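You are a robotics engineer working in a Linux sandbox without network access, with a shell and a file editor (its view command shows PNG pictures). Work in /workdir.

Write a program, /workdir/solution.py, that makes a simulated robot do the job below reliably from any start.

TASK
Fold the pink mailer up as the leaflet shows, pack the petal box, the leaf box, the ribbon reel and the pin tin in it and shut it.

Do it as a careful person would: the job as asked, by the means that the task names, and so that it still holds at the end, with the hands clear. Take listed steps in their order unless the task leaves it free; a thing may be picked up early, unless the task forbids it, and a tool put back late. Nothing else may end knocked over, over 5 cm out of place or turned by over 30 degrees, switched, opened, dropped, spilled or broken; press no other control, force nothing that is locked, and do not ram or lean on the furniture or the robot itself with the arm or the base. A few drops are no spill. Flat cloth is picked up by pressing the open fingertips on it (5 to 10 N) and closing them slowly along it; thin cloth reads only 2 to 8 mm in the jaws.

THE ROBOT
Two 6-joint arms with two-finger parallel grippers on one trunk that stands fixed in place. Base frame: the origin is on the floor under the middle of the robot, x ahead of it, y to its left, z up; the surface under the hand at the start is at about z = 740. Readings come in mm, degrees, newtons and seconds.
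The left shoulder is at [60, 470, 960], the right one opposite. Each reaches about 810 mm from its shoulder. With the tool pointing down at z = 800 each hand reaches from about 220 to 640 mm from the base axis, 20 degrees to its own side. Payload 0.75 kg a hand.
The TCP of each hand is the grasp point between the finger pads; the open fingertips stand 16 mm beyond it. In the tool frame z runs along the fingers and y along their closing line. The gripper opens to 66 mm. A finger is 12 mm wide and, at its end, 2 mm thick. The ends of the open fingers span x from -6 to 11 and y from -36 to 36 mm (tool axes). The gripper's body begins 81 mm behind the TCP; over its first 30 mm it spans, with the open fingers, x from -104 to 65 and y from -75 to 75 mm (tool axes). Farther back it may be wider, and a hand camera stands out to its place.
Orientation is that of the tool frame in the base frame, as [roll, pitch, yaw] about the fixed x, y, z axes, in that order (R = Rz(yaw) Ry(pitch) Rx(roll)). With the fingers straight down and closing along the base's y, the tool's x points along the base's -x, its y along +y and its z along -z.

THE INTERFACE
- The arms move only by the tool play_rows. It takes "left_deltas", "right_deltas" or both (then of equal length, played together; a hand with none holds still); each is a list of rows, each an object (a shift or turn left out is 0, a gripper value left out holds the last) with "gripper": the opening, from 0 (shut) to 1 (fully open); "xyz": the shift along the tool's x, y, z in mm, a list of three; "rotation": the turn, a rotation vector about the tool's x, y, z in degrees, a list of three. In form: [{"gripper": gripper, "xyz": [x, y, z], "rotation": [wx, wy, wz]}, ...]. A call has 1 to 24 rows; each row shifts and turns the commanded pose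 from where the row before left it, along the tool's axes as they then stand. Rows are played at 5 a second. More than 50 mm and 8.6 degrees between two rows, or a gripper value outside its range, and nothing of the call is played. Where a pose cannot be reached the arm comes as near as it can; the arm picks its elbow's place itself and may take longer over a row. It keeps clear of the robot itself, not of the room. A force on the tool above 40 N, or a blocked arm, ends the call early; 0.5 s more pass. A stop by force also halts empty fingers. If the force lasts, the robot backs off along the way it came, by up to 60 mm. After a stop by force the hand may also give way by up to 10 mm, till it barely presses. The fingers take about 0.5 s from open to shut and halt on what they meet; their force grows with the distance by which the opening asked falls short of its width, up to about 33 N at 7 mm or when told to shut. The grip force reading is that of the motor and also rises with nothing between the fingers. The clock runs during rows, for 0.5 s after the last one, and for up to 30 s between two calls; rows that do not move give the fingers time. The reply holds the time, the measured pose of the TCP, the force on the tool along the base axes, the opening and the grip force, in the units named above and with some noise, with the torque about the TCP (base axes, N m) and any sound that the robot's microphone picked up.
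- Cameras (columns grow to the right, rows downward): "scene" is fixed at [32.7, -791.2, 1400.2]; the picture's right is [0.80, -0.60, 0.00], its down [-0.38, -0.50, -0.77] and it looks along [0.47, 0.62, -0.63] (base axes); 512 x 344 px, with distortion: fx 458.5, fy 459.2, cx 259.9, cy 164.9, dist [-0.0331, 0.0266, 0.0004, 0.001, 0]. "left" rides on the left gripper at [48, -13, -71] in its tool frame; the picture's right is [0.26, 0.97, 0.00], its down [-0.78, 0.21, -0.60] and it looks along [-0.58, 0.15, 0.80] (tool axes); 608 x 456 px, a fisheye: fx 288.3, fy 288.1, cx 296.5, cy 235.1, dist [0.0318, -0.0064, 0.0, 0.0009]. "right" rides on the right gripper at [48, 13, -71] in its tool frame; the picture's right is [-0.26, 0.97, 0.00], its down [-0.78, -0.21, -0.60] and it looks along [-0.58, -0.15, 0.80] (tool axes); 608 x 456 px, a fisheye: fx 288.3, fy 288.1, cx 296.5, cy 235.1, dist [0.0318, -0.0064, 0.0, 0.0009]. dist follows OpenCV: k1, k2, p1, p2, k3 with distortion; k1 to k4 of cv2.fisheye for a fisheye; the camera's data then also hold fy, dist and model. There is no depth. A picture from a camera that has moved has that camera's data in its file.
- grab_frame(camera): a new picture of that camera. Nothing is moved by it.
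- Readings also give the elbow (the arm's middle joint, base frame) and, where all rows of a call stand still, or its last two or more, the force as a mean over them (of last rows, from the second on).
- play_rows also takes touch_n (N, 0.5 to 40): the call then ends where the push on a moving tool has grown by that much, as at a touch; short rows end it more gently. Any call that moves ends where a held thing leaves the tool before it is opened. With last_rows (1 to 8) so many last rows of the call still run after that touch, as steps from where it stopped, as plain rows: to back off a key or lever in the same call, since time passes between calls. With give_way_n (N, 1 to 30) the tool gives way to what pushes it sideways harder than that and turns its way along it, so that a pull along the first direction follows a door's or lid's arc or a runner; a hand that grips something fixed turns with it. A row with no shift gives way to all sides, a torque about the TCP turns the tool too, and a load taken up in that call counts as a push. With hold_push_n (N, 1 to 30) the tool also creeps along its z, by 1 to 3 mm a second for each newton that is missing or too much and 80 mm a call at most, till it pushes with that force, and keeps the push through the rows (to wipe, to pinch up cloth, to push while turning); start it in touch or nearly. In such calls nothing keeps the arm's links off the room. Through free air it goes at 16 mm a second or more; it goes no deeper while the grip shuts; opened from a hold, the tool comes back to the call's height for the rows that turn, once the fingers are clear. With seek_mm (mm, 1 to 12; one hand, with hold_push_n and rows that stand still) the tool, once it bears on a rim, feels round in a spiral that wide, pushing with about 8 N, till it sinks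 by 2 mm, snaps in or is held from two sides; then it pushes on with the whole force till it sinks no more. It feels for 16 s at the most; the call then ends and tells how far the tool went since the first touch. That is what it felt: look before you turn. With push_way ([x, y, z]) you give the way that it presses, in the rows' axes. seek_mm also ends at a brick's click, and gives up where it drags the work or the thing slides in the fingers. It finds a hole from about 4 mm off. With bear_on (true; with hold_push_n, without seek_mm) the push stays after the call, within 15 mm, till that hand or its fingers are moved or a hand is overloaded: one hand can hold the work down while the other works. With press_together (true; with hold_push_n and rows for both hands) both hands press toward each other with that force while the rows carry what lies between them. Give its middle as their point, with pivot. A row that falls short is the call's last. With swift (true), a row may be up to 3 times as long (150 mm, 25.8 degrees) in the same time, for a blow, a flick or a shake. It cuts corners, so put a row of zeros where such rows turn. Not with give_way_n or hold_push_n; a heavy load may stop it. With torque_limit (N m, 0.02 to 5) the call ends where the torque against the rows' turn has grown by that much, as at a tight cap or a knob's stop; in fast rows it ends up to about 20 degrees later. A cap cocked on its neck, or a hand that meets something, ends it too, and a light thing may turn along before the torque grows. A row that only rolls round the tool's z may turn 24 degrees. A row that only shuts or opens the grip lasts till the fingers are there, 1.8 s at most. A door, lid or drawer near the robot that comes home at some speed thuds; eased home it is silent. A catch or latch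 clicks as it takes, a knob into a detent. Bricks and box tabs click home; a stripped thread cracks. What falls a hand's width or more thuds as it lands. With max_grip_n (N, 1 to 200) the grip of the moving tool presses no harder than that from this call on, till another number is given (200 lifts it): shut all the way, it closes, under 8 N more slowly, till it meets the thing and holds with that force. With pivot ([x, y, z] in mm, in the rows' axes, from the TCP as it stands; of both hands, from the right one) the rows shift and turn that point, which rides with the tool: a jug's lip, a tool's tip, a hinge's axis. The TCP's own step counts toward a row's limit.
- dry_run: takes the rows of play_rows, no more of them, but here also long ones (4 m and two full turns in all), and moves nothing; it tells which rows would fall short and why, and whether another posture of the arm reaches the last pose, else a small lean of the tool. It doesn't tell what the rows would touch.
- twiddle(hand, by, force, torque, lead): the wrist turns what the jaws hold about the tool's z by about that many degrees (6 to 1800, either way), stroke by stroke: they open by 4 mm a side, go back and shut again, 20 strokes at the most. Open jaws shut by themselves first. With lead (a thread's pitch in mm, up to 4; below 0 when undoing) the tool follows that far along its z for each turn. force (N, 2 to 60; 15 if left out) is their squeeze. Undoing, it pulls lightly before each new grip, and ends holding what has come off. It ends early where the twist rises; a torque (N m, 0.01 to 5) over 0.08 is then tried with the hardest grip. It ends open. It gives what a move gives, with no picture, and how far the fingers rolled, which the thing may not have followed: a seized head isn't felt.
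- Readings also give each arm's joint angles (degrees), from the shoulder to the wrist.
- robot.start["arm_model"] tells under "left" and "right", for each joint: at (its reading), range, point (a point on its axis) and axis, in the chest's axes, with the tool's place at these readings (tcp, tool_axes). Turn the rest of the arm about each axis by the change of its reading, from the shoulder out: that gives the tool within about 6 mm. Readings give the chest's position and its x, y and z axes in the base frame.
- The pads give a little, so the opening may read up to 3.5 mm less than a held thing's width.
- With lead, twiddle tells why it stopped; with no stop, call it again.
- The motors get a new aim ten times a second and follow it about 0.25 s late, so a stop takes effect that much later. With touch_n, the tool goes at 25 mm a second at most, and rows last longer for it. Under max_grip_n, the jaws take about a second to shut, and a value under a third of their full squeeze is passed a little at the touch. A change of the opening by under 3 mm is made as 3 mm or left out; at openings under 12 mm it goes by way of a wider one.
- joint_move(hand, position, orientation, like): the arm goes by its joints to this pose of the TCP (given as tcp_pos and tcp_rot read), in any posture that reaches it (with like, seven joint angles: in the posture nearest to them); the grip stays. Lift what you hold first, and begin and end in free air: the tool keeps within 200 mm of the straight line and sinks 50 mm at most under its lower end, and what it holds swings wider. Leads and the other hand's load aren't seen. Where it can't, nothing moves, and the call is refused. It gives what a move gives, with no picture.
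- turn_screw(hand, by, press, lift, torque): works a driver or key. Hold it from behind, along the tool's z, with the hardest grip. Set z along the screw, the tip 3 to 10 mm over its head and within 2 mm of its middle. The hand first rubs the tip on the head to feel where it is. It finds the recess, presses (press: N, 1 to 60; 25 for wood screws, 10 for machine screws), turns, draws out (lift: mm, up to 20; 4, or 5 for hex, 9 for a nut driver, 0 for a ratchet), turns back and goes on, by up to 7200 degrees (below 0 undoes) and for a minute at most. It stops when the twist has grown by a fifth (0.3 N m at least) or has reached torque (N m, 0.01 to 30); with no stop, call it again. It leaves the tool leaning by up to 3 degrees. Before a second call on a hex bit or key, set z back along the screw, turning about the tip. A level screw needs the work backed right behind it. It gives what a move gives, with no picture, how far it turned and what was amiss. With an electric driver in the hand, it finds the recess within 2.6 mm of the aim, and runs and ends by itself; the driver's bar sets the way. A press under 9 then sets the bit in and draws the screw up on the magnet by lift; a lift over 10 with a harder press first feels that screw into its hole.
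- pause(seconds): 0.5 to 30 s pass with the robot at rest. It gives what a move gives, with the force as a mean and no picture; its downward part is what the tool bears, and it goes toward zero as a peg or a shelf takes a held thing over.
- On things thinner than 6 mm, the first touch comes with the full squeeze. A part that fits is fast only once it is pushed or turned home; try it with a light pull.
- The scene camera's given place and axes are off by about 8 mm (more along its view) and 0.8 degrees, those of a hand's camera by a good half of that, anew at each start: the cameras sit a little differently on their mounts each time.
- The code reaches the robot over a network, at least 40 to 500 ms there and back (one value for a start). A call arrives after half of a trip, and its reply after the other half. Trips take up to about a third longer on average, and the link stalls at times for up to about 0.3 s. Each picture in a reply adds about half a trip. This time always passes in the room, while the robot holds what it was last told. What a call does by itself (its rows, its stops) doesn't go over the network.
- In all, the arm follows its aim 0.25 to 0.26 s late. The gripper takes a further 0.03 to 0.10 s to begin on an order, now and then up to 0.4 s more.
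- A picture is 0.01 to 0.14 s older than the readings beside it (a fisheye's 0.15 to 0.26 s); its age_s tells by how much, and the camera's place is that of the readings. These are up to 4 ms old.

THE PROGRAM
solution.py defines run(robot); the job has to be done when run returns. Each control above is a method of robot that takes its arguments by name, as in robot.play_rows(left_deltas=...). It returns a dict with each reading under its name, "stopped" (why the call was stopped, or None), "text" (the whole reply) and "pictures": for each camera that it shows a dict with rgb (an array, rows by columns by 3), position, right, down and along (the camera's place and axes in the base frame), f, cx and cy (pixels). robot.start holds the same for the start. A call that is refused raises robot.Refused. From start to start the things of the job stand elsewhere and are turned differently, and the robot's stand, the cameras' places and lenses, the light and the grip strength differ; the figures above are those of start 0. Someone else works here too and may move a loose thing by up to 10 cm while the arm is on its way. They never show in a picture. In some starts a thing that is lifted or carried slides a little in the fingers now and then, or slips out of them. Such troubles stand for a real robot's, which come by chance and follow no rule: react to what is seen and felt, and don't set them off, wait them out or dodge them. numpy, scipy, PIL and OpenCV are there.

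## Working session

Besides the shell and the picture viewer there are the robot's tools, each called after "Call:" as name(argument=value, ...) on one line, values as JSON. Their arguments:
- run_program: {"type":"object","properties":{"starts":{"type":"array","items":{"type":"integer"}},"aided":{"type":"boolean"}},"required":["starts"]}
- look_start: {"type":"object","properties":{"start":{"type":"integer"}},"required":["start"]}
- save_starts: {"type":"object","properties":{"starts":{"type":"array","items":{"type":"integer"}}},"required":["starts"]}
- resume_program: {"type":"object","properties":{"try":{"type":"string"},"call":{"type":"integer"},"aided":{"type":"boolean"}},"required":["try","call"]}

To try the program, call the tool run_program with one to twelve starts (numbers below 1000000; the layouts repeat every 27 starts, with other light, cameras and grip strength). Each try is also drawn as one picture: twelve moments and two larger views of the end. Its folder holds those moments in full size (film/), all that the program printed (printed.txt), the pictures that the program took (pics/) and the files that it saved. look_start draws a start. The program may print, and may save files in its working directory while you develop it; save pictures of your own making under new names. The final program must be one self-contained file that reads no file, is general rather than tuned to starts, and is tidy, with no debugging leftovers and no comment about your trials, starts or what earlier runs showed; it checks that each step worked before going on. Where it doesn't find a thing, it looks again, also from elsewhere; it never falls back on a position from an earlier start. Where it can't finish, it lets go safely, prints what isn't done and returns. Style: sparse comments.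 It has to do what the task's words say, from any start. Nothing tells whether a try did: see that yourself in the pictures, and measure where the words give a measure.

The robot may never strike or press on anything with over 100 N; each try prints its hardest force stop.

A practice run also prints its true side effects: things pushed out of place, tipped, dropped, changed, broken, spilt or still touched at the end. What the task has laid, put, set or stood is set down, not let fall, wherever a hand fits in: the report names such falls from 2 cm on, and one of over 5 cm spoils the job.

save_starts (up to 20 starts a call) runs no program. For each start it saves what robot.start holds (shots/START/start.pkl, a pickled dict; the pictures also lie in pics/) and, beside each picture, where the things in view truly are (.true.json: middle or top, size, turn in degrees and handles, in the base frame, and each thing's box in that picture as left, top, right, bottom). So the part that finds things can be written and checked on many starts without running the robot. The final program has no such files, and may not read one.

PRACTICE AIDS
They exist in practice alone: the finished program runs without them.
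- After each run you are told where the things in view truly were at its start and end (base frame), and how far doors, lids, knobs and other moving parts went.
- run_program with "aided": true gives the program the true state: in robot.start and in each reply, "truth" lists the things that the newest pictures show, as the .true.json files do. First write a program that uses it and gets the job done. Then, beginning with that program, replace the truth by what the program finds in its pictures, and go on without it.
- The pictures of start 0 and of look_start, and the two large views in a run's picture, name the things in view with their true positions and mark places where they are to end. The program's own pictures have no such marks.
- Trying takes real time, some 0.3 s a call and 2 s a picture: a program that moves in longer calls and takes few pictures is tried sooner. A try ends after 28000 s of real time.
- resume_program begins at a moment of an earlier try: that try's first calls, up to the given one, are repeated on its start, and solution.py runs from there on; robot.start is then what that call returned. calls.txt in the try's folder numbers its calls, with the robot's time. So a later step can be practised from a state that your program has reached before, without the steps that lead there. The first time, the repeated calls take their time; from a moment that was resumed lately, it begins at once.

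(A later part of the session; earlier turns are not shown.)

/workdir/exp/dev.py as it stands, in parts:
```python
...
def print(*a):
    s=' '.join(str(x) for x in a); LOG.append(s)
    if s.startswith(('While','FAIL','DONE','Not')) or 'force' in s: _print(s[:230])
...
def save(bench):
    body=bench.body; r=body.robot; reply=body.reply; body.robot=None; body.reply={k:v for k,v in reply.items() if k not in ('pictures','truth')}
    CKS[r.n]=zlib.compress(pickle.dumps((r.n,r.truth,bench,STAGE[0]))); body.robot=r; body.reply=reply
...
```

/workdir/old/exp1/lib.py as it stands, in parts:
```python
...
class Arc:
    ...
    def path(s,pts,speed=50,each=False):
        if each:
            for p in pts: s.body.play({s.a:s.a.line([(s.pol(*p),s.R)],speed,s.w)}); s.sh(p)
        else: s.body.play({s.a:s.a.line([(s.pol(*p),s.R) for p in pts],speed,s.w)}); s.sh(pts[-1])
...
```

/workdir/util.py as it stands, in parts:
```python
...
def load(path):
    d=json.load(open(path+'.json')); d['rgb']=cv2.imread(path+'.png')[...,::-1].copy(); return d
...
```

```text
truly, at the start (base frame, mm): pink mailer middle [425.0, -104.0, 741.0], turned -122.0 degrees; petal box middle [317.0, 144.0, 749.0], turned -165.0 degrees; pink mailer inside top [428.0, -106.0, 743.0], turned -122.0 degrees; leaf box middle [551.0, -435.0, 748.0], turned -26.0 degrees; ribbon reel middle [492.0, 142.0, 749.0], turned -11.0 degrees; pin tin middle [402.0, -341.0, 748.0], turned 92.0 degrees; pink mailer right inner wall middle [333.0, -253.0, 741.0], turned to 0.0 degrees (shut 90.0, open 0.0); pink mailer right wall top middle [349.0, -228.0, 741.0], turned to 0.0 degrees (shut 90.0, open 0.0); pink mailer right back ear middle [436.0, -239.0, 741.0], turned to 0.0 degrees (shut 90.0, open 0.0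); pink mailer right outer wall middle [364.0, -202.0, 741.0], turned to -0.0 degrees (shut 90.0, open 0.0); pink mailer right lid wing middle [512.0, -271.0, 741.0], turned to 0.0 degrees (shut 90.0, open 0.0); pink mailer left front ear middle [414.0, 30.0, 741.0], turned to -0.0 degrees (shut 90.0, open 0.0); pink mailer right front ear middle [300.0, -155.0, 741.0], turned to -0.0 degrees (shut 90.0, open 0.0); pink mailer front wall middle [356.0, -62.0, 741.0], turned to 0.0 degrees (shut 90.0, open 0.0); pink mailer back wall middle [494.0, -147.0, 741.0], turned to -0.0 degrees (shut 90.0, open 0.0); pink mailer lid middle [561.0, -188.0, 741.0], turned to -0.0 degrees (shut 90.0, open 0.0)
truly, at the end (base frame, mm): pink mailer inside top [346.0, 3.0, 743.0], turned -102.0 degrees; pink mailer right wall top middle [324.0, -79.0, 795.0], turned to 81.5 degrees (shut 90.0, open 0.0); pink mailer left wall top middle [361.0, 87.0, 795.0], turned to 88.1 degrees (shut 90.0, open 0.0); pink mailer right outer wall middle [324.0, -83.0, 768.0], turned to 89.5 degrees (shut 90.0, open 0.0); pink mailer left outer wall middle [361.0, 90.0, 768.0], turned to 89.5 degrees (shut 90.0, open 0.0); pink mailer right inner wall middle [325.0, -76.0, 769.0], turned to 97.6 degrees (shut 90.0, open 0.0); pink mailer right lid wing middle [327.0, -67.0, 773.0], turned to 103.3 degrees (shut 90.0, open 0.0); pink mailer left lid wing middle [358.0, 75.0, 773.0], turned to 102.7 degrees (shut 90.0, open 0.0); pink mailer front wall middle [289.0, 15.0, 768.0], turned to 89.2 degrees (shut 90.0, open 0.0); pink mailer lid middle [343.0, 4.0, 792.0], turned to 91.5 degrees (shut 90.0, open 0.0); pink mailer tuck flap middle [292.0, 15.0, 767.0], turned to 88.0 degrees (shut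 90.0, open 0.0); pink mailer back wall middle [395.0, -8.0, 768.0], turned to 91.0 degrees (shut 90.0, open 0.0)
truly, parts that move: pink mailer right inner wall turns from 90 (shut) to 0 (open) degrees: 0 at the start, 0 to 108.5 on the way, 97.6 at the end; pink mailer right wall top turns from 90 (shut) to 0 (open) degrees: 0 at the start, 0 to 94.2 on the way, 81.5 at the end; pink mailer right back ear turns from 90 (shut) to 0 (open) degrees: 0 at the start, -21.1 to 172 on the way, 89.5 at the end; pink mailer right outer wall turns from 90 (shut) to 0 (open) degrees: -0 at the start, -0 to 90.9 on the way, 89.5 at the end; pink mailer right lid wing turns from 90 (shut) to 0 (open) degrees: 0 at the start, -0.3 to 172 on the way, 103.3 at the end; pink mailer left front ear turns from 90 (shut) to 0 (open) degrees: -0 at the start, -50.4 to 172 on the way, 89.5 at the end; pink mailer right front ear turns from 90 (shut) to 0 (open) degrees: -0 at the start, -50.4 to 172 on the way, 89.5 at the end; pink mailer front wall turns from 90 (shut) to 0 (open) degrees: 0 at the start, -0.1 to 152.3 on the way, 89.2 at the end

start 51: the program ran to its end; ended at 1297 s after 689 calls; force stops 0; side effects: none; picture: runs/075_start51/film.png
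truly, at the start (base frame, mm): pink mailer middle [279.0, 13.0, 741.0], turned -94.0 degrees; petal box middle [495.0, 202.0, 749.0], turned -72.0 degrees; pink mailer inside top [282.0, 13.0, 743.0], turned -94.0 degrees; leaf box middle [438.0, -245.0, 748.0], turned 121.0 degrees; ribbon reel middle [423.0, 351.0, 749.0], turned -72.0 degrees; pin tin middle [294.0, -299.0, 748.0], turned -105.0 degrees; pink mailer right back ear middle [351.0, -101.0, 741.0], turned to 0.0 degrees (shut 90.0, open 0.0); pink mailer right outer wall middle [271.0, -102.0, 741.0], turned to -0.0 degrees (shut 90.0, open 0.0); pink mailer right wall top middle [269.0, -131.0, 741.0], turned to 0.0 degrees (shut 90.0, open 0.0); pink mailer right inner wall middle [267.0, -161.0, 741.0], turned to 0.0 degrees (shut 90.0, open 0.0); pink mailer right lid wing middle [433.0, -94.0, 741.0], turned to 0.0 degrees (shut 90.0, open 0.0); pink mailer back wall middle [359.0, 8.0, 741.0], turned to -0.0 degrees (shut 90.0, open 0.0); pink mailer right front ear middle [192.0, -90.0, 741.0], turned to -0.0 degrees (shut 90.0, open 0.0); pink mailer lid middle [439.0, 2.0, 741.0], turned to -0.0 degrees (shut 90.0, open 0.0); pink mailer left back ear middle [365.0, 116.0, 741.0], turned to 0.0 degrees (shut 90.0, open 0.0); pink mailer left outer wall middle [286.0, 128.0, 741.0], turned to -0.0 degrees (shut 90.0, open 0.0)
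truly, at the end (base frame, mm): pink mailer inside top [356.0, -7.0, 743.0], turned -105.0 degrees; pink mailer right wall top middle [331.0, -88.0, 795.0], turned to 82.3 degrees (shut 90.0, open 0.0); pink mailer left wall top middle [373.0, 77.0, 795.0], turned to 83.5 degrees (shut 90.0, open 0.0); pink mailer right outer wall middle [330.0, -91.0, 768.0], turned to 89.5 degrees (shut 90.0, open 0.0); pink mailer right inner wall middle [332.0, -84.0, 769.0], turned to 96.9 degrees (shut 90.0, open 0.0); pink mailer left outer wall middle [374.0, 80.0, 768.0], turned to 89.5 degrees (shut 90.0, open 0.0); pink mailer right lid wing middle [334.0, -76.0, 773.0], turned to 103.3 degrees (shut 90.0, open 0.0); pink mailer left inner wall middle [372.0, 73.0, 769.0], turned to 95.6 degrees (shut 90.0, open 0.0); pink mailer left lid wing middle [371.0, 65.0, 773.0], turned to 102.3 degrees (shut 90.0, open 0.0); pink mailer front wall middle [299.0, 8.0, 768.0], turned to 89.4 degrees (shut 90.0, open 0.0); pink mailer tuck flap middle [302.0, 7.0, 767.0], turned to 88.0 degrees (shut 90.0, open 0.0); pink mailer lid middle [353.0, -6.0, 792.0], turned to 91.5 degrees (shut 90.0, open 0.0); pink mailer back wall middle [404.0, -19.0, 768.0], turned to 91.0 degrees (shut 90.0, open 0.0)
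truly, parts that move: pink mailer right back ear turns from 90 (shut) to 0 (open) degrees: 0 at the start, -21.1 to 171.7 on the way, 89.5 at the end; pink mailer right outer wall turns from 90 (shut) to 0 (open) degrees: -0 at the start, -0 to 90.9 on the way, 89.5 at the end; pink mailer right wall top turns from 90 (shut) to 0 (open) degrees: 0 at the start, 0 to 93.9 on the way, 82.3 at the end; pink mailer right inner wall turns from 90 (shut) to 0 (open) degrees: 0 at the start, 0 to 110.3 on the way, 96.9 at the end; pink mailer right lid wing turns from 90 (shut) to 0 (open) degrees: 0 at the start, -0.4 to 172 on the way, 103.3 at the end; pink mailer back wall turns from 90 (shut) to 0 (open) degrees: -0 at the start, -0 to 151.3 on the way, 91 at the end; pink mailer right front ear turns from 90 (shut) to 0 (open) degrees: -0 at the start, -44.6 to 172 on the way, 89.5 at the end; pink mailer lid turns from 90 (shut) to 0 (open) degrees: -0 at the start, -99.6 to 91.5 on the way, 91.5 at the end

start 52: the program ran to its end; ended at 1288 s after 703 calls; force stops 0; side effects: none; picture: runs/075_start52/film.png
truly, at the start (base frame, mm): pink mailer middle [355.0, -49.0, 741.0], turned -77.0 degrees; petal box middle [517.0, 253.0, 749.0], turned 12.0 degrees; pink mailer inside top [359.0, -48.0, 743.0], turned -77.0 degrees; leaf box middle [347.0, -378.0, 748.0], turned -53.0 degrees; ribbon reel middle [485.0, 167.0, 749.0], turned 130.0 degrees; pin tin middle [291.0, -270.0, 748.0], turned 101.0 degrees; pink mailer left wall top middle [322.0, 92.0, 741.0], turned to 0.0 degrees (shut 90.0, open 0.0); pink mailer left outer wall middle [328.0, 63.0, 741.0], turned to -0.0 degrees (shut 90.0, open 0.0); pink mailer left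 inner wall middle [315.0, 121.0, 741.0], turned to 0.0 degrees (shut 90.0, open 0.0); pink mailer left back ear middle [407.0, 75.0, 741.0], turned to 0.0 degrees (shut 90.0, open 0.0); pink mailer left front ear middle [252.0, 39.0, 741.0], turned to -0.0 degrees (shut 90.0, open 0.0); pink mailer back wall middle [434.0, -30.0, 741.0], turned to -0.0 degrees (shut 90.0, open 0.0); pink mailer left lid wing middle [490.0, 82.0, 741.0], turned to 0.0 degrees (shut 90.0, open 0.0); pink mailer front wall middle [276.0, -67.0, 741.0], turned to 0.0 degrees (shut 90.0, open 0.0); pink mailer lid middle [511.0, -12.0, 741.0], turned to -0.0 degrees (shut 90.0, open 0.0); pink mailer right front ear middle [302.0, -173.0, 741.0], turned to -0.0 degrees (shut 90.0, open 0.0)
truly, at the end (base frame, mm): pink mailer inside top [348.0, 5.0, 743.0], turned -102.0 degrees; pink mailer left wall top middle [361.0, 89.0, 795.0], turned to 80.9 degrees (shut 90.0, open 0.0); pink mailer right wall top middle [327.0, -78.0, 795.0], turned to 83.3 degrees (shut 90.0, open 0.0); pink mailer left outer wall middle [362.0, 92.0, 768.0], turned to 89.5 degrees (shut 90.0, open 0.0); pink mailer left inner wall middle [360.0, 85.0, 770.0], turned to 98.2 degrees (shut 90.0, open 0.0); pink mailer right outer wall middle [326.0, -81.0, 768.0], turned to 89.5 degrees (shut 90.0, open 0.0); pink mailer right inner wall middle [328.0, -74.0, 769.0], turned to 95.9 degrees (shut 90.0, open 0.0); pink mailer right lid wing middle [330.0, -66.0, 774.0], turned to 103.3 degrees (shut 90.0, open 0.0); pink mailer lid middle [345.0, 5.0, 793.0], turned to 91.5 degrees (shut 90.0, open 0.0); pink mailer front wall middle [290.0, 16.0, 768.0], turned to 89.1 degrees (shut 90.0, open 0.0); pink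 mailer tuck flap middle [293.0, 16.0, 767.0], turned to 87.9 degrees (shut 90.0, open 0.0); pink mailer back wall middle [397.0, -6.0, 768.0], turned to 90.7 degrees (shut 90.0, open 0.0)
truly, parts that move: pink mailer left wall top turns from 90 (shut) to 0 (open) degrees: 0 at the start, -0.1 to 90.4 on the way, 80.9 at the end; pink mailer left outer wall turns from 90 (shut) to 0 (open) degrees: -0 at the start, -0 to 90.9 on the way, 89.5 at the end; pink mailer left inner wall turns from 90 (shut) to 0 (open) degrees: 0 at the start, 0 to 108.7 on the way, 98.2 at the end; pink mailer left back ear turns from 90 (shut) to 0 (open) degrees: 0 at the start, -21 to 172 on the way, 89.5 at the end; pink mailer left front ear turns from 90 (shut) to 0 (open) degrees: -0 at the start, -53 to 172 on the way, 89.5 at the end; pink mailer back wall turns from 90 (shut) to 0 (open) degrees: -0 at the start, -0 to 151 on the way, 90.7 at the end; pink mailer left lid wing turns from 90 (shut) to 0 (open) degrees: 0 at the start, -0.4 to 172 on the way, 102.1 at the end; pink mailer front wall turns from 90 (shut) to 0 (open) degrees: 0 at the start, 0 to 153 on the way, 89.1 at the end

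start 54: the program ran to its end; ended at 1320 s after 717 calls; force stops 0; side effects: none; picture: runs/075_start54/film.png
truly, at the start (base frame, mm): pink mailer middle [405.0, -123.0, 741.0], turned -100.0 degrees; petal box middle [590.0, 69.0, 749.0], turned 128.0 degrees; pink mailer inside top [409.0, -124.0, 743.0], turned -100.0 degrees; leaf box middle [316.0, -396.0, 748.0], turned -42.0 degrees; ribbon reel middle [506.0, 258.0, 749.0], turned 35.0 degrees; pin tin middle [455.0, -381.0, 748.0], turned -152.0 degrees; pink mailer right inner wall middle [375.0, -295.0, 741.0], turned to 0.0 degrees (shut 90.0, open 0.0); pink mailer right wall top middle [380.0, -266.0, 741.0], turned to 0.0 degrees (shut 90.0, open 0.0); pink mailer right outer wall middle [385.0, -236.0, 741.0], turned to -0.0 degrees (shut 90.0, open 0.0); pink mailer right back ear middle [465.0, -244.0, 741.0], turned to 0.0 degrees (shut 90.0, open 0.0); pink mailer right front ear middle [308.0, -217.0, 741.0], turned to -0.0 degrees (shut 90.0, open 0.0); pink mailer right lid wing middle [548.0, -245.0, 741.0], turned to 0.0 degrees (shut 90.0, open 0.0); pink mailer left front ear middle [345.0, -3.0, 741.0], turned to -0.0 degrees (shut 90.0, open 0.0); pink mailer back wall middle [485.0, -137.0, 741.0], turned to -0.0 degrees (shut 90.0, open 0.0); pink mailer front wall middle [325.0, -109.0, 741.0], turned to 0.0 degrees (shut 90.0, open 0.0); pink mailer left outer wall middle [424.0, -10.0, 741.0], turned to -0.0 degrees (shut 90.0, open 0.0)
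truly, at the end (base frame, mm): pink mailer middle [346.0, 3.0, 741.0], turned -103.0 degrees; pink mailer inside top [350.0, 2.0, 743.0], turned -103.0 degrees; pink mailer left wall top middle [366.0, 86.0, 795.0], turned to 81.0 degrees (shut 90.0, open 0.0); pink mailer right wall top middle [327.0, -80.0, 795.0], turned to 82.9 degrees (shut 90.0, open 0.0); pink mailer left outer wall middle [366.0, 89.0, 768.0], turned to 89.5 degrees (shut 90.0, open 0.0); pink mailer right outer wall middle [326.0, -83.0, 768.0], turned to 89.5 degrees (shut 90.0, open 0.0); pink mailer left inner wall middle [365.0, 82.0, 770.0], turned to 98.1 degrees (shut 90.0, open 0.0); pink mailer right inner wall middle [327.0, -77.0, 769.0], turned to 96.3 degrees (shut 90.0, open 0.0); pink mailer right lid wing middle [330.0, -68.0, 773.0], turned to 103.2 degrees (shut 90.0, open 0.0); pink mailer front wall middle [293.0, 15.0, 768.0], turned to 89.2 degrees (shut 90.0, open 0.0); pink mailer lid middle [347.0, 3.0, 792.0], turned to 91.5 degrees (shut 90.0, open 0.0); pink mailer tuck flap middle [296.0, 15.0, 767.0], turned to 88.0 degrees (shut 90.0, open 0.0); pink mailer back wall middle [399.0, -10.0, 768.0], turned to 91.0 degrees (shut 90.0, open 0.0)
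truly, parts that move: pink mailer right inner wall turns from 90 (shut) to 0 (open) degrees: 0 at the start, 0 to 108.7 on the way, 96.3 at the end; pink mailer right wall top turns from 90 (shut) to 0 (open) degrees: 0 at the start, 0 to 98.3 on the way, 82.9 at the end; pink mailer right outer wall turns from 90 (shut) to 0 (open) degrees: -0 at the start, -0 to 90.9 on the way, 89.5 at the end; pink mailer right back ear turns from 90 (shut) to 0 (open) degrees: 0 at the start, -33.9 to 172 on the way, 89.5 at the end; pink mailer right front ear turns from 90 (shut) to 0 (open) degrees: -0 at the start, -47.2 to 172 on the way, 89.5 at the end; pink mailer right lid wing turns from 90 (shut) to 0 (open) degrees: 0 at the start, 0 to 172 on the way, 103.2 at the end; pink mailer left front ear turns from 90 (shut) to 0 (open) degrees: -0 at the start, -47.2 to 172 on the way, 89.5 at the end; pink mailer back wall turns from 90 (shut) to 0 (open) degrees: -0 at the start, -0 to 156.2 on the way, 91 at the end

start 64: the program ran to its end; ended at 1286 s after 677 calls; force stops 0; side effects: none; picture: runs/075_start64/film.png
truly, at the start (base frame, mm): pink mailer middle [356.0, -130.0, 741.0], turned -94.0 degrees; petal box middle [360.0, 234.0, 749.0], turned 36.0 degrees; pink mailer inside top [360.0, -130.0, 743.0], turned -94.0 degrees; leaf box middle [579.0, -346.0, 748.0], turned 112.0 degrees; ribbon reel middle [462.0, 271.0, 749.0], turned -68.0 degrees; pin tin middle [452.0, -354.0, 748.0], turned -4.0 degrees; pink mailer left inner wall middle [368.0, 44.0, 741.0], turned to 0.0 degrees (shut 90.0, open 0.0); pink mailer right back ear middle [428.0, -244.0, 741.0], turned to 0.0 degrees (shut 90.0, open 0.0); pink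 mailer right outer wall middle [348.0, -245.0, 741.0], turned to -0.0 degrees (shut 90.0, open 0.0); pink mailer right wall top middle [346.0, -274.0, 741.0], turned to 0.0 degrees (shut 90.0, open 0.0); pink mailer left wall top middle [366.0, 15.0, 741.0], turned to 0.0 degrees (shut 90.0, open 0.0); pink mailer right inner wall middle [344.0, -304.0, 741.0], turned to 0.0 degrees (shut 90.0, open 0.0); pink mailer left outer wall middle [364.0, -15.0, 741.0], turned to -0.0 degrees (shut 90.0, open 0.0); pink mailer left front ear middle [284.0, -16.0, 741.0], turned to -0.0 degrees (shut 90.0, open 0.0); pink mailer right lid wing middle [511.0, -237.0, 741.0], turned to 0.0 degrees (shut 90.0, open 0.0); pink mailer right front ear middle [269.0, -233.0, 741.0], turned to -0.0 degrees (shut 90.0, open 0.0)
truly, at the end (base frame, mm): pink mailer inside top [347.0, -2.0, 743.0], turned -104.0 degrees; pink mailer right wall top middle [323.0, -84.0, 795.0], turned to 81.2 degrees (shut 90.0, open 0.0); pink mailer left wall top middle [364.0, 82.0, 795.0], turned to 82.2 degrees (shut 90.0, open 0.0); pink mailer right outer wall middle [322.0, -87.0, 768.0], turned to 89.5 degrees (shut 90.0, open 0.0); pink mailer left outer wall middle [365.0, 85.0, 768.0], turned to 89.5 degrees (shut 90.0, open 0.0); pink mailer right inner wall middle [324.0, -80.0, 770.0], turned to 97.9 degrees (shut 90.0, open 0.0); pink mailer left inner wall middle [363.0, 78.0, 769.0], turned to 96.9 degrees (shut 90.0, open 0.0); pink mailer right lid wing middle [327.0, -71.0, 773.0], turned to 103.3 degrees (shut 90.0, open 0.0); pink mailer lid middle [344.0, -1.0, 792.0], turned to 91.5 degrees (shut 90.0, open 0.0); pink mailer front wall middle [290.0, 12.0, 768.0], turned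 to 89.2 degrees (shut 90.0, open 0.0); pink mailer tuck flap middle [293.0, 12.0, 767.0], turned to 88.0 degrees (shut 90.0, open 0.0); pink mailer back wall middle [396.0, -14.0, 768.0], turned to 91.0 degrees (shut 90.0, open 0.0)
truly, parts that move: pink mailer left inner wall turns from 90 (shut) to 0 (open) degrees: 0 at the start, 0 to 111.7 on the way, 96.9 at the end; pink mailer right back ear turns from 90 (shut) to 0 (open) degrees: 0 at the start, -21 to 172 on the way, 89.5 at the end; pink mailer right outer wall turns from 90 (shut) to 0 (open) degrees: -0 at the start, -0 to 90.9 on the way, 89.5 at the end; pink mailer right wall top turns from 90 (shut) to 0 (open) degrees: 0 at the start, 0 to 91.6 on the way, 81.2 at the end; pink mailer left wall top turns from 90 (shut) to 0 (open) degrees: 0 at the start, 0 to 99 on the way, 82.2 at the end; pink mailer right inner wall turns from 90 (shut) to 0 (open) degrees: 0 at the start, 0 to 108.2 on the way, 97.9 at the end; pink mailer left outer wall turns from 90 (shut) to 0 (open) degrees: -0 at the start, -0 to 90.9 on the way, 89.5 at the end; pink mailer left front ear turns from 90 (shut) to 0 (open) degrees: -0 at the start, -57.6 to 172 on the way, 90 at the end

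start 67: the program ran to its end; ended at 1216 s after 661 calls; force stops 0; side effects: none; picture: runs/075_start67/film.png
truly, at the start (base frame, mm): pink mailer middle [370.0, 78.0, 741.0], turned -111.0 degrees; petal box middle [589.0, 370.0, 749.0], turned 176.0 degrees; pink mailer inside top [374.0, 76.0, 743.0], turned -111.0 degrees; leaf box middle [332.0, -266.0, 748.0], turned -24.0 degrees; ribbon reel middle [586.0, 291.0, 749.0], turned -143.0 degrees; pin tin middle [564.0, -151.0, 748.0], turned -133.0 degrees; pink mailer right wall top middle [318.0, -57.0, 741.0], turned to 0.0 degrees (shut 90.0, open 0.0); pink mailer right outer wall middle [329.0, -29.0, 741.0], turned to -0.0 degrees (shut 90.0, open 0.0); pink mailer right inner wall middle [308.0, -85.0, 741.0], turned to 0.0 degrees (shut 90.0, open 0.0); pink mailer right back ear middle [405.0, -52.0, 741.0], turned to 0.0 degrees (shut 90.0, open 0.0); pink mailer right front ear middle [257.0, 5.0, 741.0], turned to -0.0 degrees (shut 90.0, open 0.0); pink mailer right lid wing middle [486.0, -70.0, 741.0], turned to 0.0 degrees (shut 90.0, open 0.0); pink mailer back wall middle [446.0, 49.0, 741.0], turned to -0.0 degrees (shut 90.0, open 0.0); pink mailer front wall middle [295.0, 107.0, 741.0], turned to 0.0 degrees (shut 90.0, open 0.0); pink mailer lid middle [520.0, 20.0, 741.0], turned to -0.0 degrees (shut 90.0, open 0.0); pink mailer left front ear middle [335.0, 208.0, 741.0], turned to -0.0 degrees (shut 90.0, open 0.0)
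truly, at the end (base frame, mm): pink mailer inside top [352.0, -3.0, 743.0], turned -104.0 degrees; pink mailer right wall top middle [327.0, -84.0, 795.0], turned to 82.1 degrees (shut 90.0, open 0.0); pink mailer right outer wall middle [326.0, -87.0, 768.0], turned to 89.5 degrees (shut 90.0, open 0.0); pink mailer left wall top middle [369.0, 81.0, 795.0], turned to 83.4 degrees (shut 90.0, open 0.0); pink mailer right inner wall middle [328.0, -81.0, 769.0], turned to 97.1 degrees (shut 90.0, open 0.0); pink mailer right lid wing middle [330.0, -72.0, 773.0], turned to 103.2 degrees (shut 90.0, open 0.0); pink mailer left outer wall middle [370.0, 84.0, 768.0], turned to 89.5 degrees (shut 90.0, open 0.0); pink mailer left inner wall middle [368.0, 77.0, 769.0], turned to 95.8 degrees (shut 90.0, open 0.0); pink mailer lid middle [348.0, -2.0, 792.0], turned to 91.5 degrees (shut 90.0, open 0.0); pink mailer back wall middle [400.0, -15.0, 768.0], turned to 91.0 degrees (shut 90.0, open 0.0); pink mailer front wall middle [295.0, 12.0, 768.0], turned to 89.2 degrees (shut 90.0, open 0.0); pink mailer tuck flap middle [298.0, 11.0, 767.0], turned to 88.0 degrees (shut 90.0, open 0.0)
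truly, parts that move: pink mailer right wall top turns from 90 (shut) to 0 (open) degrees: 0 at the start, 0 to 95.5 on the way, 82.1 at the end; pink mailer right outer wall turns from 90 (shut) to 0 (open) degrees: -0 at the start, -0 to 90.9 on the way, 89.5 at the end; pink mailer right inner wall turns from 90 (shut) to 0 (open) degrees: 0 at the start, 0 to 110.6 on the way, 97.1 at the end; pink mailer right back ear turns from 90 (shut) to 0 (open) degrees: 0 at the start, -21.1 to 171.8 on the way, 89.5 at the end; pink mailer right front ear turns from 90 (shut) to 0 (open) degrees: -0 at the start, -41.3 to 172 on the way, 89.5 at the end; pink mailer right lid wing turns from 90 (shut) to 0 (open) degrees: 0 at the start, -0.4 to 172 on the way, 103.2 at the end; pink mailer back wall turns from 90 (shut) to 0 (open) degrees: -0 at the start, -0 to 151.2 on the way, 91 at the end; pink mailer front wall turns from 90 (shut) to 0 (open) degrees: 0 at the start, 0 to 149.9 on the way, 89.2 at the end

start 80: the program ran to its end; ended at 1319 s after 691 calls; force stops 0; side effects: none; picture: runs/075_start80/film.png
truly, at the start (base frame, mm): pink mailer middle [342.0, 70.0, 741.0], turned -76.0 degrees; petal box middle [435.0, 311.0, 749.0], turned -14.0 degrees; pink mailer inside top [346.0, 71.0, 743.0], turned -76.0 degrees; leaf box middle [441.0, -219.0, 748.0], turned 53.0 degrees; ribbon reel middle [389.0, 420.0, 749.0], turned -150.0 degrees; pin tin middle [303.0, -183.0, 748.0], turned 138.0 degrees; pink mailer right front ear middle [292.0, -55.0, 741.0], turned to -0.0 degrees (shut 90.0, open 0.0); pink mailer right outer wall middle [370.0, -42.0, 741.0], turned to -0.0 degrees (shut 90.0, open 0.0); pink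 mailer right wall top middle [378.0, -71.0, 741.0], turned to 0.0 degrees (shut 90.0, open 0.0); pink mailer right inner wall middle [385.0, -99.0, 741.0], turned to 0.0 degrees (shut 90.0, open 0.0); pink mailer front wall middle [264.0, 50.0, 741.0], turned to 0.0 degrees (shut 90.0, open 0.0); pink mailer left back ear middle [393.0, 195.0, 741.0], turned to 0.0 degrees (shut 90.0, open 0.0); pink mailer left lid wing middle [475.0, 203.0, 741.0], turned to 0.0 degrees (shut 90.0, open 0.0); pink mailer right back ear middle [446.0, -16.0, 741.0], turned to 0.0 degrees (shut 90.0, open 0.0); pink mailer left inner wall middle [299.0, 239.0, 741.0], turned to 0.0 degrees (shut 90.0, open 0.0); pink mailer left wall top middle [307.0, 210.0, 741.0], turned to 0.0 degrees (shut 90.0, open 0.0)
truly, at the end (base frame, mm): pink mailer inside top [347.0, 3.0, 743.0], turned -100.0 degrees; pink mailer left wall top middle [357.0, 88.0, 795.0], turned to 82.0 degrees (shut 90.0, open 0.0); pink mailer right wall top middle [329.0, -80.0, 795.0], turned to 82.0 degrees (shut 90.0, open 0.0); pink mailer left outer wall middle [358.0, 91.0, 768.0], turned to 89.5 degrees (shut 90.0, open 0.0); pink mailer left inner wall middle [357.0, 84.0, 769.0], turned to 97.1 degrees (shut 90.0, open 0.0); pink mailer right outer wall middle [328.0, -83.0, 768.0], turned to 89.5 degrees (shut 90.0, open 0.0); pink mailer left lid wing middle [355.0, 76.0, 773.0], turned to 102.2 degrees (shut 90.0, open 0.0); pink mailer right inner wall middle [330.0, -76.0, 769.0], turned to 97.1 degrees (shut 90.0, open 0.0); pink mailer right lid wing middle [331.0, -68.0, 773.0], turned to 103.2 degrees (shut 90.0, open 0.0); pink mailer lid middle [344.0, 4.0, 792.0], turned to 91.5 degrees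 (shut 90.0, open 0.0); pink mailer front wall middle [289.0, 13.0, 768.0], turned to 89.2 degrees (shut 90.0, open 0.0); pink mailer tuck flap middle [292.0, 13.0, 767.0], turned to 88.0 degrees (shut 90.0, open 0.0); pink mailer back wall middle [396.0, -5.0, 768.0], turned to 91.0 degrees (shut 90.0, open 0.0); leaflet middle [711.0, 215.0, 873.0], turned -78.0 degrees
truly, parts that move: pink mailer right front ear turns from 90 (shut) to 0 (open) degrees: -0 at the start, -29.5 to 172 on the way, 89.5 at the end; pink mailer right outer wall turns from 90 (shut) to 0 (open) degrees: -0 at the start, -0 to 90.9 on the way, 89.5 at the end; pink mailer right wall top turns from 90 (shut) to 0 (open) degrees: 0 at the start, 0 to 98.7 on the way, 82 at the end; pink mailer right inner wall turns from 90 (shut) to 0 (open) degrees: 0 at the start, 0 to 111 on the way, 97.1 at the end; pink mailer front wall turns from 90 (shut) to 0 (open) degrees: 0 at the start, -0.2 to 147.1 on the way, 89.2 at the end; pink mailer left back ear turns from 90 (shut) to 0 (open) degrees: 0 at the start, -21.1 to 172 on the way, 89.5 at the end; pink mailer left lid wing turns from 90 (shut) to 0 (open) degrees: 0 at the start, -0.4 to 172 on the way, 102.2 at the end; pink mailer right back ear turns from 90 (shut) to 0 (open) degrees: 0 at the start, -40.4 to 172 on the way, 89.5 at the end

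start 91: the program ran to its end; ended at 1339 s after 679 calls; force stops 0; side effects: none; picture: runs/075_start91/film.png
truly, at the start (base frame, mm): pink mailer middle [356.0, -130.0, 741.0], turned -94.0 degrees; petal box middle [360.0, 234.0, 749.0], turned 36.0 degrees; pink mailer inside top [360.0, -130.0, 743.0], turned -94.0 degrees; leaf box middle [579.0, -346.0, 748.0], turned 112.0 degrees; ribbon reel middle [462.0, 271.0, 749.0], turned -68.0 degrees; pin tin middle [452.0, -354.0, 748.0], turned -4.0 degrees; pink mailer left inner wall middle [368.0, 44.0, 741.0], turned to 0.0 degrees (shut 90.0, open 0.0); pink mailer left wall top middle [366.0, 15.0, 741.0], turned to 0.0 degrees (shut 90.0, open 0.0); pink mailer left outer wall middle [364.0, -15.0, 741.0], turned to -0.0 degrees (shut 90.0, open 0.0); pink mailer right back ear middle [428.0, -244.0, 741.0], turned to 0.0 degrees (shut 90.0, open 0.0); pink mailer left front ear middle [284.0, -16.0, 741.0], turned to -0.0 degrees (shut 90.0, open 0.0); pink mailer right lid wing middle [511.0, -237.0, 741.0], turned to 0.0 degrees (shut 90.0, open 0.0); pink mailer right outer wall middle [348.0, -245.0, 741.0], turned to -0.0 degrees (shut 90.0, open 0.0); pink mailer right wall top middle [346.0, -274.0, 741.0], turned to 0.0 degrees (shut 90.0, open 0.0); pink mailer left back ear middle [443.0, -27.0, 741.0], turned to 0.0 degrees (shut 90.0, open 0.0); pink mailer right inner wall middle [344.0, -304.0, 741.0], turned to 0.0 degrees (shut 90.0, open 0.0)
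truly, at the end (base frame, mm): pink mailer inside top [350.0, -7.0, 743.0], turned -103.0 degrees; pink mailer right wall top middle [327.0, -89.0, 795.0], turned to 82.2 degrees (shut 90.0, open 0.0); pink mailer right outer wall middle [327.0, -92.0, 768.0], turned to 89.5 degrees (shut 90.0, open 0.0); pink mailer left wall top middle [364.0, 78.0, 795.0], turned to 86.1 degrees (shut 90.0, open 0.0); pink mailer right inner wall middle [328.0, -85.0, 769.0], turned to 97.0 degrees (shut 90.0, open 0.0); pink mailer right lid wing middle [331.0, -77.0, 773.0], turned to 103.2 degrees (shut 90.0, open 0.0); pink mailer left outer wall middle [365.0, 81.0, 768.0], turned to 89.5 degrees (shut 90.0, open 0.0); pink mailer left inner wall middle [364.0, 74.0, 769.0], turned to 93.1 degrees (shut 90.0, open 0.0); pink mailer left lid wing middle [362.0, 65.0, 773.0], turned to 102.2 degrees (shut 90.0, open 0.0); pink mailer lid middle [347.0, -6.0, 792.0], turned to 91.5 degrees (shut 90.0, open 0.0); pink mailer back wall middle [399.0, -17.0, 768.0], turned to 91.0 degrees (shut 90.0, open 0.0); pink mailer front wall middle [292.0, 6.0, 768.0], turned to 89.2 degrees (shut 90.0, open 0.0); pink mailer tuck flap middle [295.0, 6.0, 767.0], turned to 88.0 degrees (shut 90.0, open 0.0)
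truly, parts that move: pink mailer left inner wall turns from 90 (shut) to 0 (open) degrees: 0 at the start, 0 to 105.1 on the way, 93.1 at the end; pink mailer left wall top turns from 90 (shut) to 0 (open) degrees: 0 at the start, 0 to 98.9 on the way, 86.1 at the end; pink mailer left outer wall turns from 90 (shut) to 0 (open) degrees: -0 at the start, -0 to 90.9 on the way, 89.5 at the end; pink mailer right back ear turns from 90 (shut) to 0 (open) degrees: 0 at the start, -21 to 172 on the way, 89.5 at the end; pink mailer left front ear turns from 90 (shut) to 0 (open) degrees: -0 at the start, -37.1 to 172 on the way, 89.5 at the end; pink mailer right lid wing turns from 90 (shut) to 0 (open) degrees: 0 at the start, -0.4 to 172 on the way, 103.2 at the end; pink mailer right outer wall turns from 90 (shut) to 0 (open) degrees: -0 at the start, -0 to 90.9 on the way, 89.5 at the end; pink mailer right wall top turns from 90 (shut) to 0 (open) degrees: 0 at the start, 0 to 97.7 on the way, 82.2 at the end

start 94: the program ran to its end; ended at 1208 s after 650 calls; force stops 0; side effects: none; picture: runs/075_start94/film.png
truly, at the start (base frame, mm): pink mailer middle [370.0, 78.0, 741.0], turned -111.0 degrees; petal box middle [589.0, 370.0, 749.0], turned 176.0 degrees; pink mailer inside top [374.0, 76.0, 743.0], turned -111.0 degrees; leaf box middle [332.0, -266.0, 748.0], turned -24.0 degrees; ribbon reel middle [586.0, 291.0, 749.0], turned -143.0 degrees; pin tin middle [564.0, -151.0, 748.0], turned -133.0 degrees; pink mailer right inner wall middle [308.0, -85.0, 741.0], turned to 0.0 degrees (shut 90.0, open 0.0); pink mailer right wall top middle [318.0, -57.0, 741.0], turned to 0.0 degrees (shut 90.0, open 0.0); pink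 mailer right outer wall middle [329.0, -29.0, 741.0], turned to -0.0 degrees (shut 90.0, open 0.0); pink mailer right back ear middle [405.0, -52.0, 741.0], turned to 0.0 degrees (shut 90.0, open 0.0); pink mailer right front ear middle [257.0, 5.0, 741.0], turned to -0.0 degrees (shut 90.0, open 0.0); pink mailer right lid wing middle [486.0, -70.0, 741.0], turned to 0.0 degrees (shut 90.0, open 0.0); pink mailer left front ear middle [335.0, 208.0, 741.0], turned to -0.0 degrees (shut 90.0, open 0.0); pink mailer left outer wall middle [412.0, 185.0, 741.0], turned to -0.0 degrees (shut 90.0, open 0.0); pink mailer left wall top middle [422.0, 213.0, 741.0], turned to 0.0 degrees (shut 90.0, open 0.0); pink mailer back wall middle [446.0, 49.0, 741.0], turned to -0.0 degrees (shut 90.0, open 0.0)
truly, at the end (base frame, mm): pink mailer inside top [357.0, -2.0, 743.0], turned -99.0 degrees; pink mailer right wall top middle [339.0, -86.0, 795.0], turned to 82.5 degrees (shut 90.0, open 0.0); pink mailer right outer wall middle [339.0, -89.0, 768.0], turned to 89.5 degrees (shut 90.0, open 0.0); pink mailer left wall top middle [367.0, 82.0, 795.0], turned to 85.4 degrees (shut 90.0, open 0.0); pink mailer right inner wall middle [340.0, -82.0, 769.0], turned to 96.6 degrees (shut 90.0, open 0.0); pink mailer right lid wing middle [342.0, -73.0, 773.0], turned to 103.3 degrees (shut 90.0, open 0.0); pink mailer left outer wall middle [368.0, 86.0, 768.0], turned to 89.5 degrees (shut 90.0, open 0.0); pink mailer left inner wall middle [366.0, 79.0, 769.0], turned to 93.8 degrees (shut 90.0, open 0.0); pink mailer lid middle [354.0, -2.0, 792.0], turned to 91.5 degrees (shut 90.0, open 0.0); pink mailer back wall middle [406.0, -11.0, 768.0], turned to 91.0 degrees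 (shut 90.0, open 0.0); pink mailer front wall middle [299.0, 7.0, 768.0], turned to 89.4 degrees (shut 90.0, open 0.0); pink mailer tuck flap middle [302.0, 7.0, 767.0], turned to 88.0 degrees (shut 90.0, open 0.0)
truly, parts that move: pink mailer right inner wall turns from 90 (shut) to 0 (open) degrees: 0 at the start, 0 to 110.9 on the way, 96.6 at the end; pink mailer right wall top turns from 90 (shut) to 0 (open) degrees: 0 at the start, 0 to 93.3 on the way, 82.5 at the end; pink mailer right outer wall turns from 90 (shut) to 0 (open) degrees: -0 at the start, -0 to 90.9 on the way, 89.5 at the end; pink mailer right back ear turns from 90 (shut) to 0 (open) degrees: 0 at the start, -21.2 to 171.2 on the way, 89.5 at the end; pink mailer right front ear turns from 90 (shut) to 0 (open) degrees: -0 at the start, -44.1 to 172 on the way, 89.5 at the end; pink mailer right lid wing turns from 90 (shut) to 0 (open) degrees: 0 at the start, -0.4 to 172 on the way, 103.3 at the end; pink mailer left front ear turns from 90 (shut) to 0 (open) degrees: -0 at the start, -44.1 to 172 on the way, 89.7 at the end; pink mailer left outer wall turns from 90 (shut) to 0 (open) degrees: -0 at the start, -0 to 90.9 on the way, 89.5 at the end
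```

```bash
cd /workdir && for d in runs/075_start*; do echo "== $d: $(ls $d | tr '\n' ' ') pics=$(ls $d/pics 2>/dev/null | wc -l)"; cat $d/printed.txt | head -5; done; ls runs/075_start42/film; ls runs/075_start42/pics | tail -30
```

```text
== runs/075_start42: calls.txt film film.png pics printed.txt solution.py  pics=160
== runs/075_start44: calls.txt film film.png pics printed.txt solution.py  pics=170
== runs/075_start47: calls.txt film film.png pics printed.txt solution.py  pics=178
== runs/075_start50: calls.txt film film.png pics printed.txt solution.py  pics=164
== runs/075_start51: calls.txt film film.png pics printed.txt solution.py  pics=166
== runs/075_start52: calls.txt film film.png pics printed.txt solution.py  pics=168
== runs/075_start54: calls.txt film film.png pics printed.txt solution.py  pics=168
== runs/075_start64: calls.txt film film.png pics printed.txt solution.py  pics=172
== runs/075_start67: calls.txt film film.png pics printed.txt solution.py  pics=160
== runs/075_start80: calls.txt film film.png pics printed.txt solution.py  pics=168
== runs/075_start91: calls.txt film film.png pics printed.txt solution.py  pics=166
== runs/075_start94: calls.txt film film.png pics printed.txt solution.py  pics=164
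00_0s.png
01_36s.png
02_76s.png
03_129s.png
04_181s.png
05_265s.png
06_400s.png
07_553s.png
08_723s.png
09_899s.png
10_1052s.png
11_1206s.png
488_right.json
488_right.png
490_right.json
490_right.png
500_right.json
500_right.png
516_right.json
516_right.png
519_right.json
519_right.png
525_left.json
525_left.png
532_right.json
532_right.png
568_left.json
568_left.png
610_left.json
610_left.png
638_left.json
638_left.png
647_right.json
647_right.png
653_right.json
653_right.png
656_left.json
656_left.png
663_left.json
663_left.png
704_left.json
704_left.png
```

View /workdir/runs/075_start50/film.png

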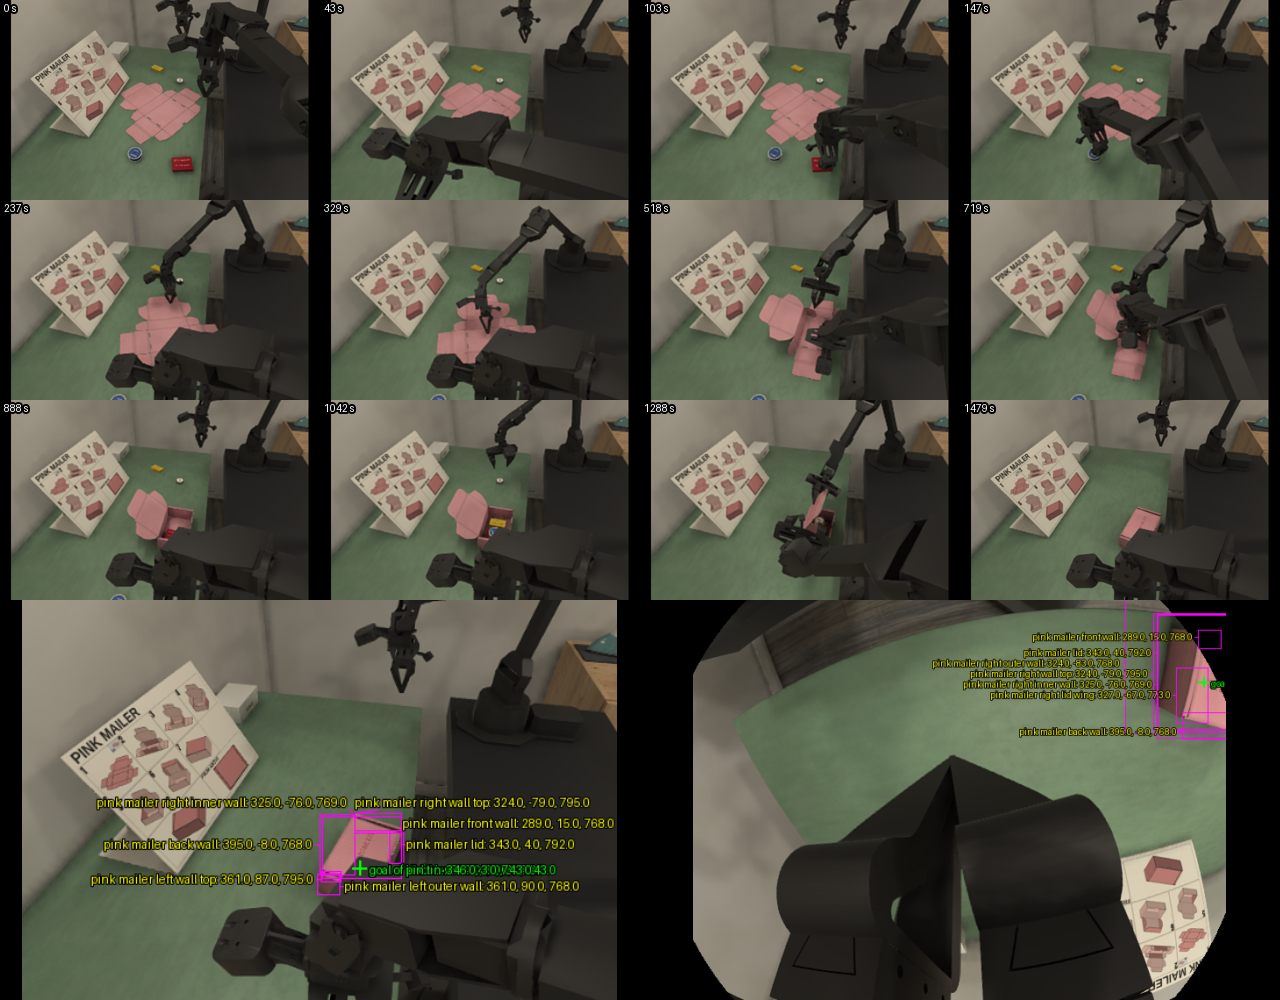

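```bash
cd /workdir && sed -n 1,5p runs/075_start42/calls.txt && grep -c . runs/075_start42/calls.txt && python3 - <<'E'
import glob, json, os, numpy as np, cv2
from PIL import Image
for d in sorted(glob.glob('runs/075_start*'))[:2]:
    fs=sorted(glob.glob(d+'/pics/*.json'))
    print(d)
    for f in fs[-22:]:
        j=json.load(open(f)); print(os.path.basename(f), np.round(j['position']), np.round(j['along'],2))
E
```

```text
1 1.7 s joint_move
2 3.5 s joint_move
3 3.6 s grab_frame
4 7.4 s play_rows
5 7.5 s grab_frame
651
runs/075_start42
450_right.json [ 292. -148.  957.] [ 0.59  0.18 -0.79]
453_right.json [408. -40. 948.] [-0.55  0.15 -0.83]
458_left.json [418. 434. 920.] [ 0.02 -0.6  -0.8 ]
460_left.json [418. 434. 861.] [ 0.02 -0.6  -0.8 ]
468_left.json [412.  51. 893.] [-0.6  -0.15 -0.79]
480_left.json [294. 163. 959.] [ 0.57 -0.22 -0.79]
484_left.json [413.  48. 945.] [-0.6  -0.14 -0.79]
488_right.json [ 221. -318.  921.] [ 0.61  0.04 -0.79]
490_right.json [ 219. -320.  860.] [ 0.61  0.05 -0.79]
500_right.json [406. -42. 894.] [-0.55  0.14 -0.83]
516_right.json [ 292. -149.  957.] [ 0.59  0.18 -0.79]
519_right.json [406. -40. 948.] [-0.54  0.15 -0.83]
525_left.json [466. 231. 846.] [ 0.25 -0.97  0.04]
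532_right.json [ 331. -147.  956.] [ 0.59  0.18 -0.79]
568_left.json [335. 166. 960.] [ 0.57 -0.22 -0.79]
610_left.json [314. 163. 960.] [ 0.57 -0.22 -0.79]
638_left.json [313. 160. 960.] [ 0.57 -0.22 -0.79]
647_right.json [ 311. -151.  956.] [ 0.59  0.18 -0.79]
653_right.json [ 428. -124.  789.] [-0.07  0.99 -0.08]
656_left.json [296. 164. 960.] [ 0.56 -0.21 -0.8 ]
663_left.json [385.  69. 984.] [ 0.03 -0.88 -0.48]
704_left.json [296. 217. 871.] [ 0.59 -0.59 -0.55]
runs/075_start44
512_right.json [ 289. -150.  952.] [ 0.61  0.23 -0.76]
515_right.json [407. -32. 946.] [-0.55  0.09 -0.83]
519_left.json [562. 328. 924.] [-0.07 -0.56 -0.83]
522_left.json [563. 323. 863.] [-0.07 -0.56 -0.83]
535_left.json [413.  44. 894.] [-0.59 -0.01 -0.8 ]
550_left.json [290. 167. 956.] [ 0.58 -0.29 -0.77]
554_left.json [413.  43. 946.] [-0.59 -0.02 -0.81]
558_right.json [ 410. -371.  920.] [ 0.01  0.57 -0.82]
562_right.json [ 410. -369.  863.] [ 0.02  0.58 -0.82]
571_right.json [404. -33. 894.] [-0.55  0.08 -0.83]
583_right.json [ 288. -152.  952.] [ 0.61  0.23 -0.76]
586_right.json [405. -33. 947.] [-0.54  0.09 -0.83]
592_left.json [468. 227. 837.] [ 0.14 -0.99  0.07]
598_right.json [ 327. -150.  951.] [ 0.61  0.23 -0.76]
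631_left.json [330. 170. 956.] [ 0.57 -0.29 -0.77]
671_left.json [309. 169. 954.] [ 0.57 -0.28 -0.77]
694_left.json [308. 169. 956.] [ 0.58 -0.28 -0.77]
704_right.json [ 304. -148.  952.] [ 0.61  0.23 -0.76]
712_right.json [ 428. -116.  784.] [-0.14  0.99 -0.07]
715_left.json [291. 174. 955.] [ 0.57 -0.28 -0.77]
720_left.json [384.  72. 984.] [-0.05 -0.86 -0.51]
761_left.json [286. 225. 864.] [ 0.56 -0.66 -0.49]
```

```bash
cd /workdir && cat > t19.py <<'E'
import glob, json, os, sys, numpy as np, cv2
from PIL import Image
run=sys.argv[1]
A=[];B=[]
for d in sorted(glob.glob(f'runs/{run}_start*'), key=lambda d:int(d.split('start')[1])):
    fs=sorted(glob.glob(d+'/pics/*.json'), key=lambda f:int(os.path.basename(f).split('_')[0]))
    js=[json.load(open(f)) for f in fs]
    k=[i for i,j in enumerate(js) if j['along'][0]<-0.4 and j['position'][2]>935 and abs(j['position'][1])<120][-1]
    for L,f,crop in ((A,fs[k],(130,20,470,300)),(B,fs[-1],(100,20,508,356))):
        im=np.array(Image.open(f[:-5]+'.png').convert('RGB').crop(crop).resize((340,280)))
        cv2.putText(im,d.split('start')[1],(5,22),0,0.8,(255,255,0),2)
        L.append(im)
for L,n in ((A,'a'),(B,'b')):
    while len(L)%4: L.append(np.zeros_like(L[0]))
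    Image.fromarray(np.vstack([np.hstack(L[i:i+4]) for i in range(0,len(L),4)])).save(f'v/{n}.png')
E
python3 t19.py 075
```

```text
(no output)
```

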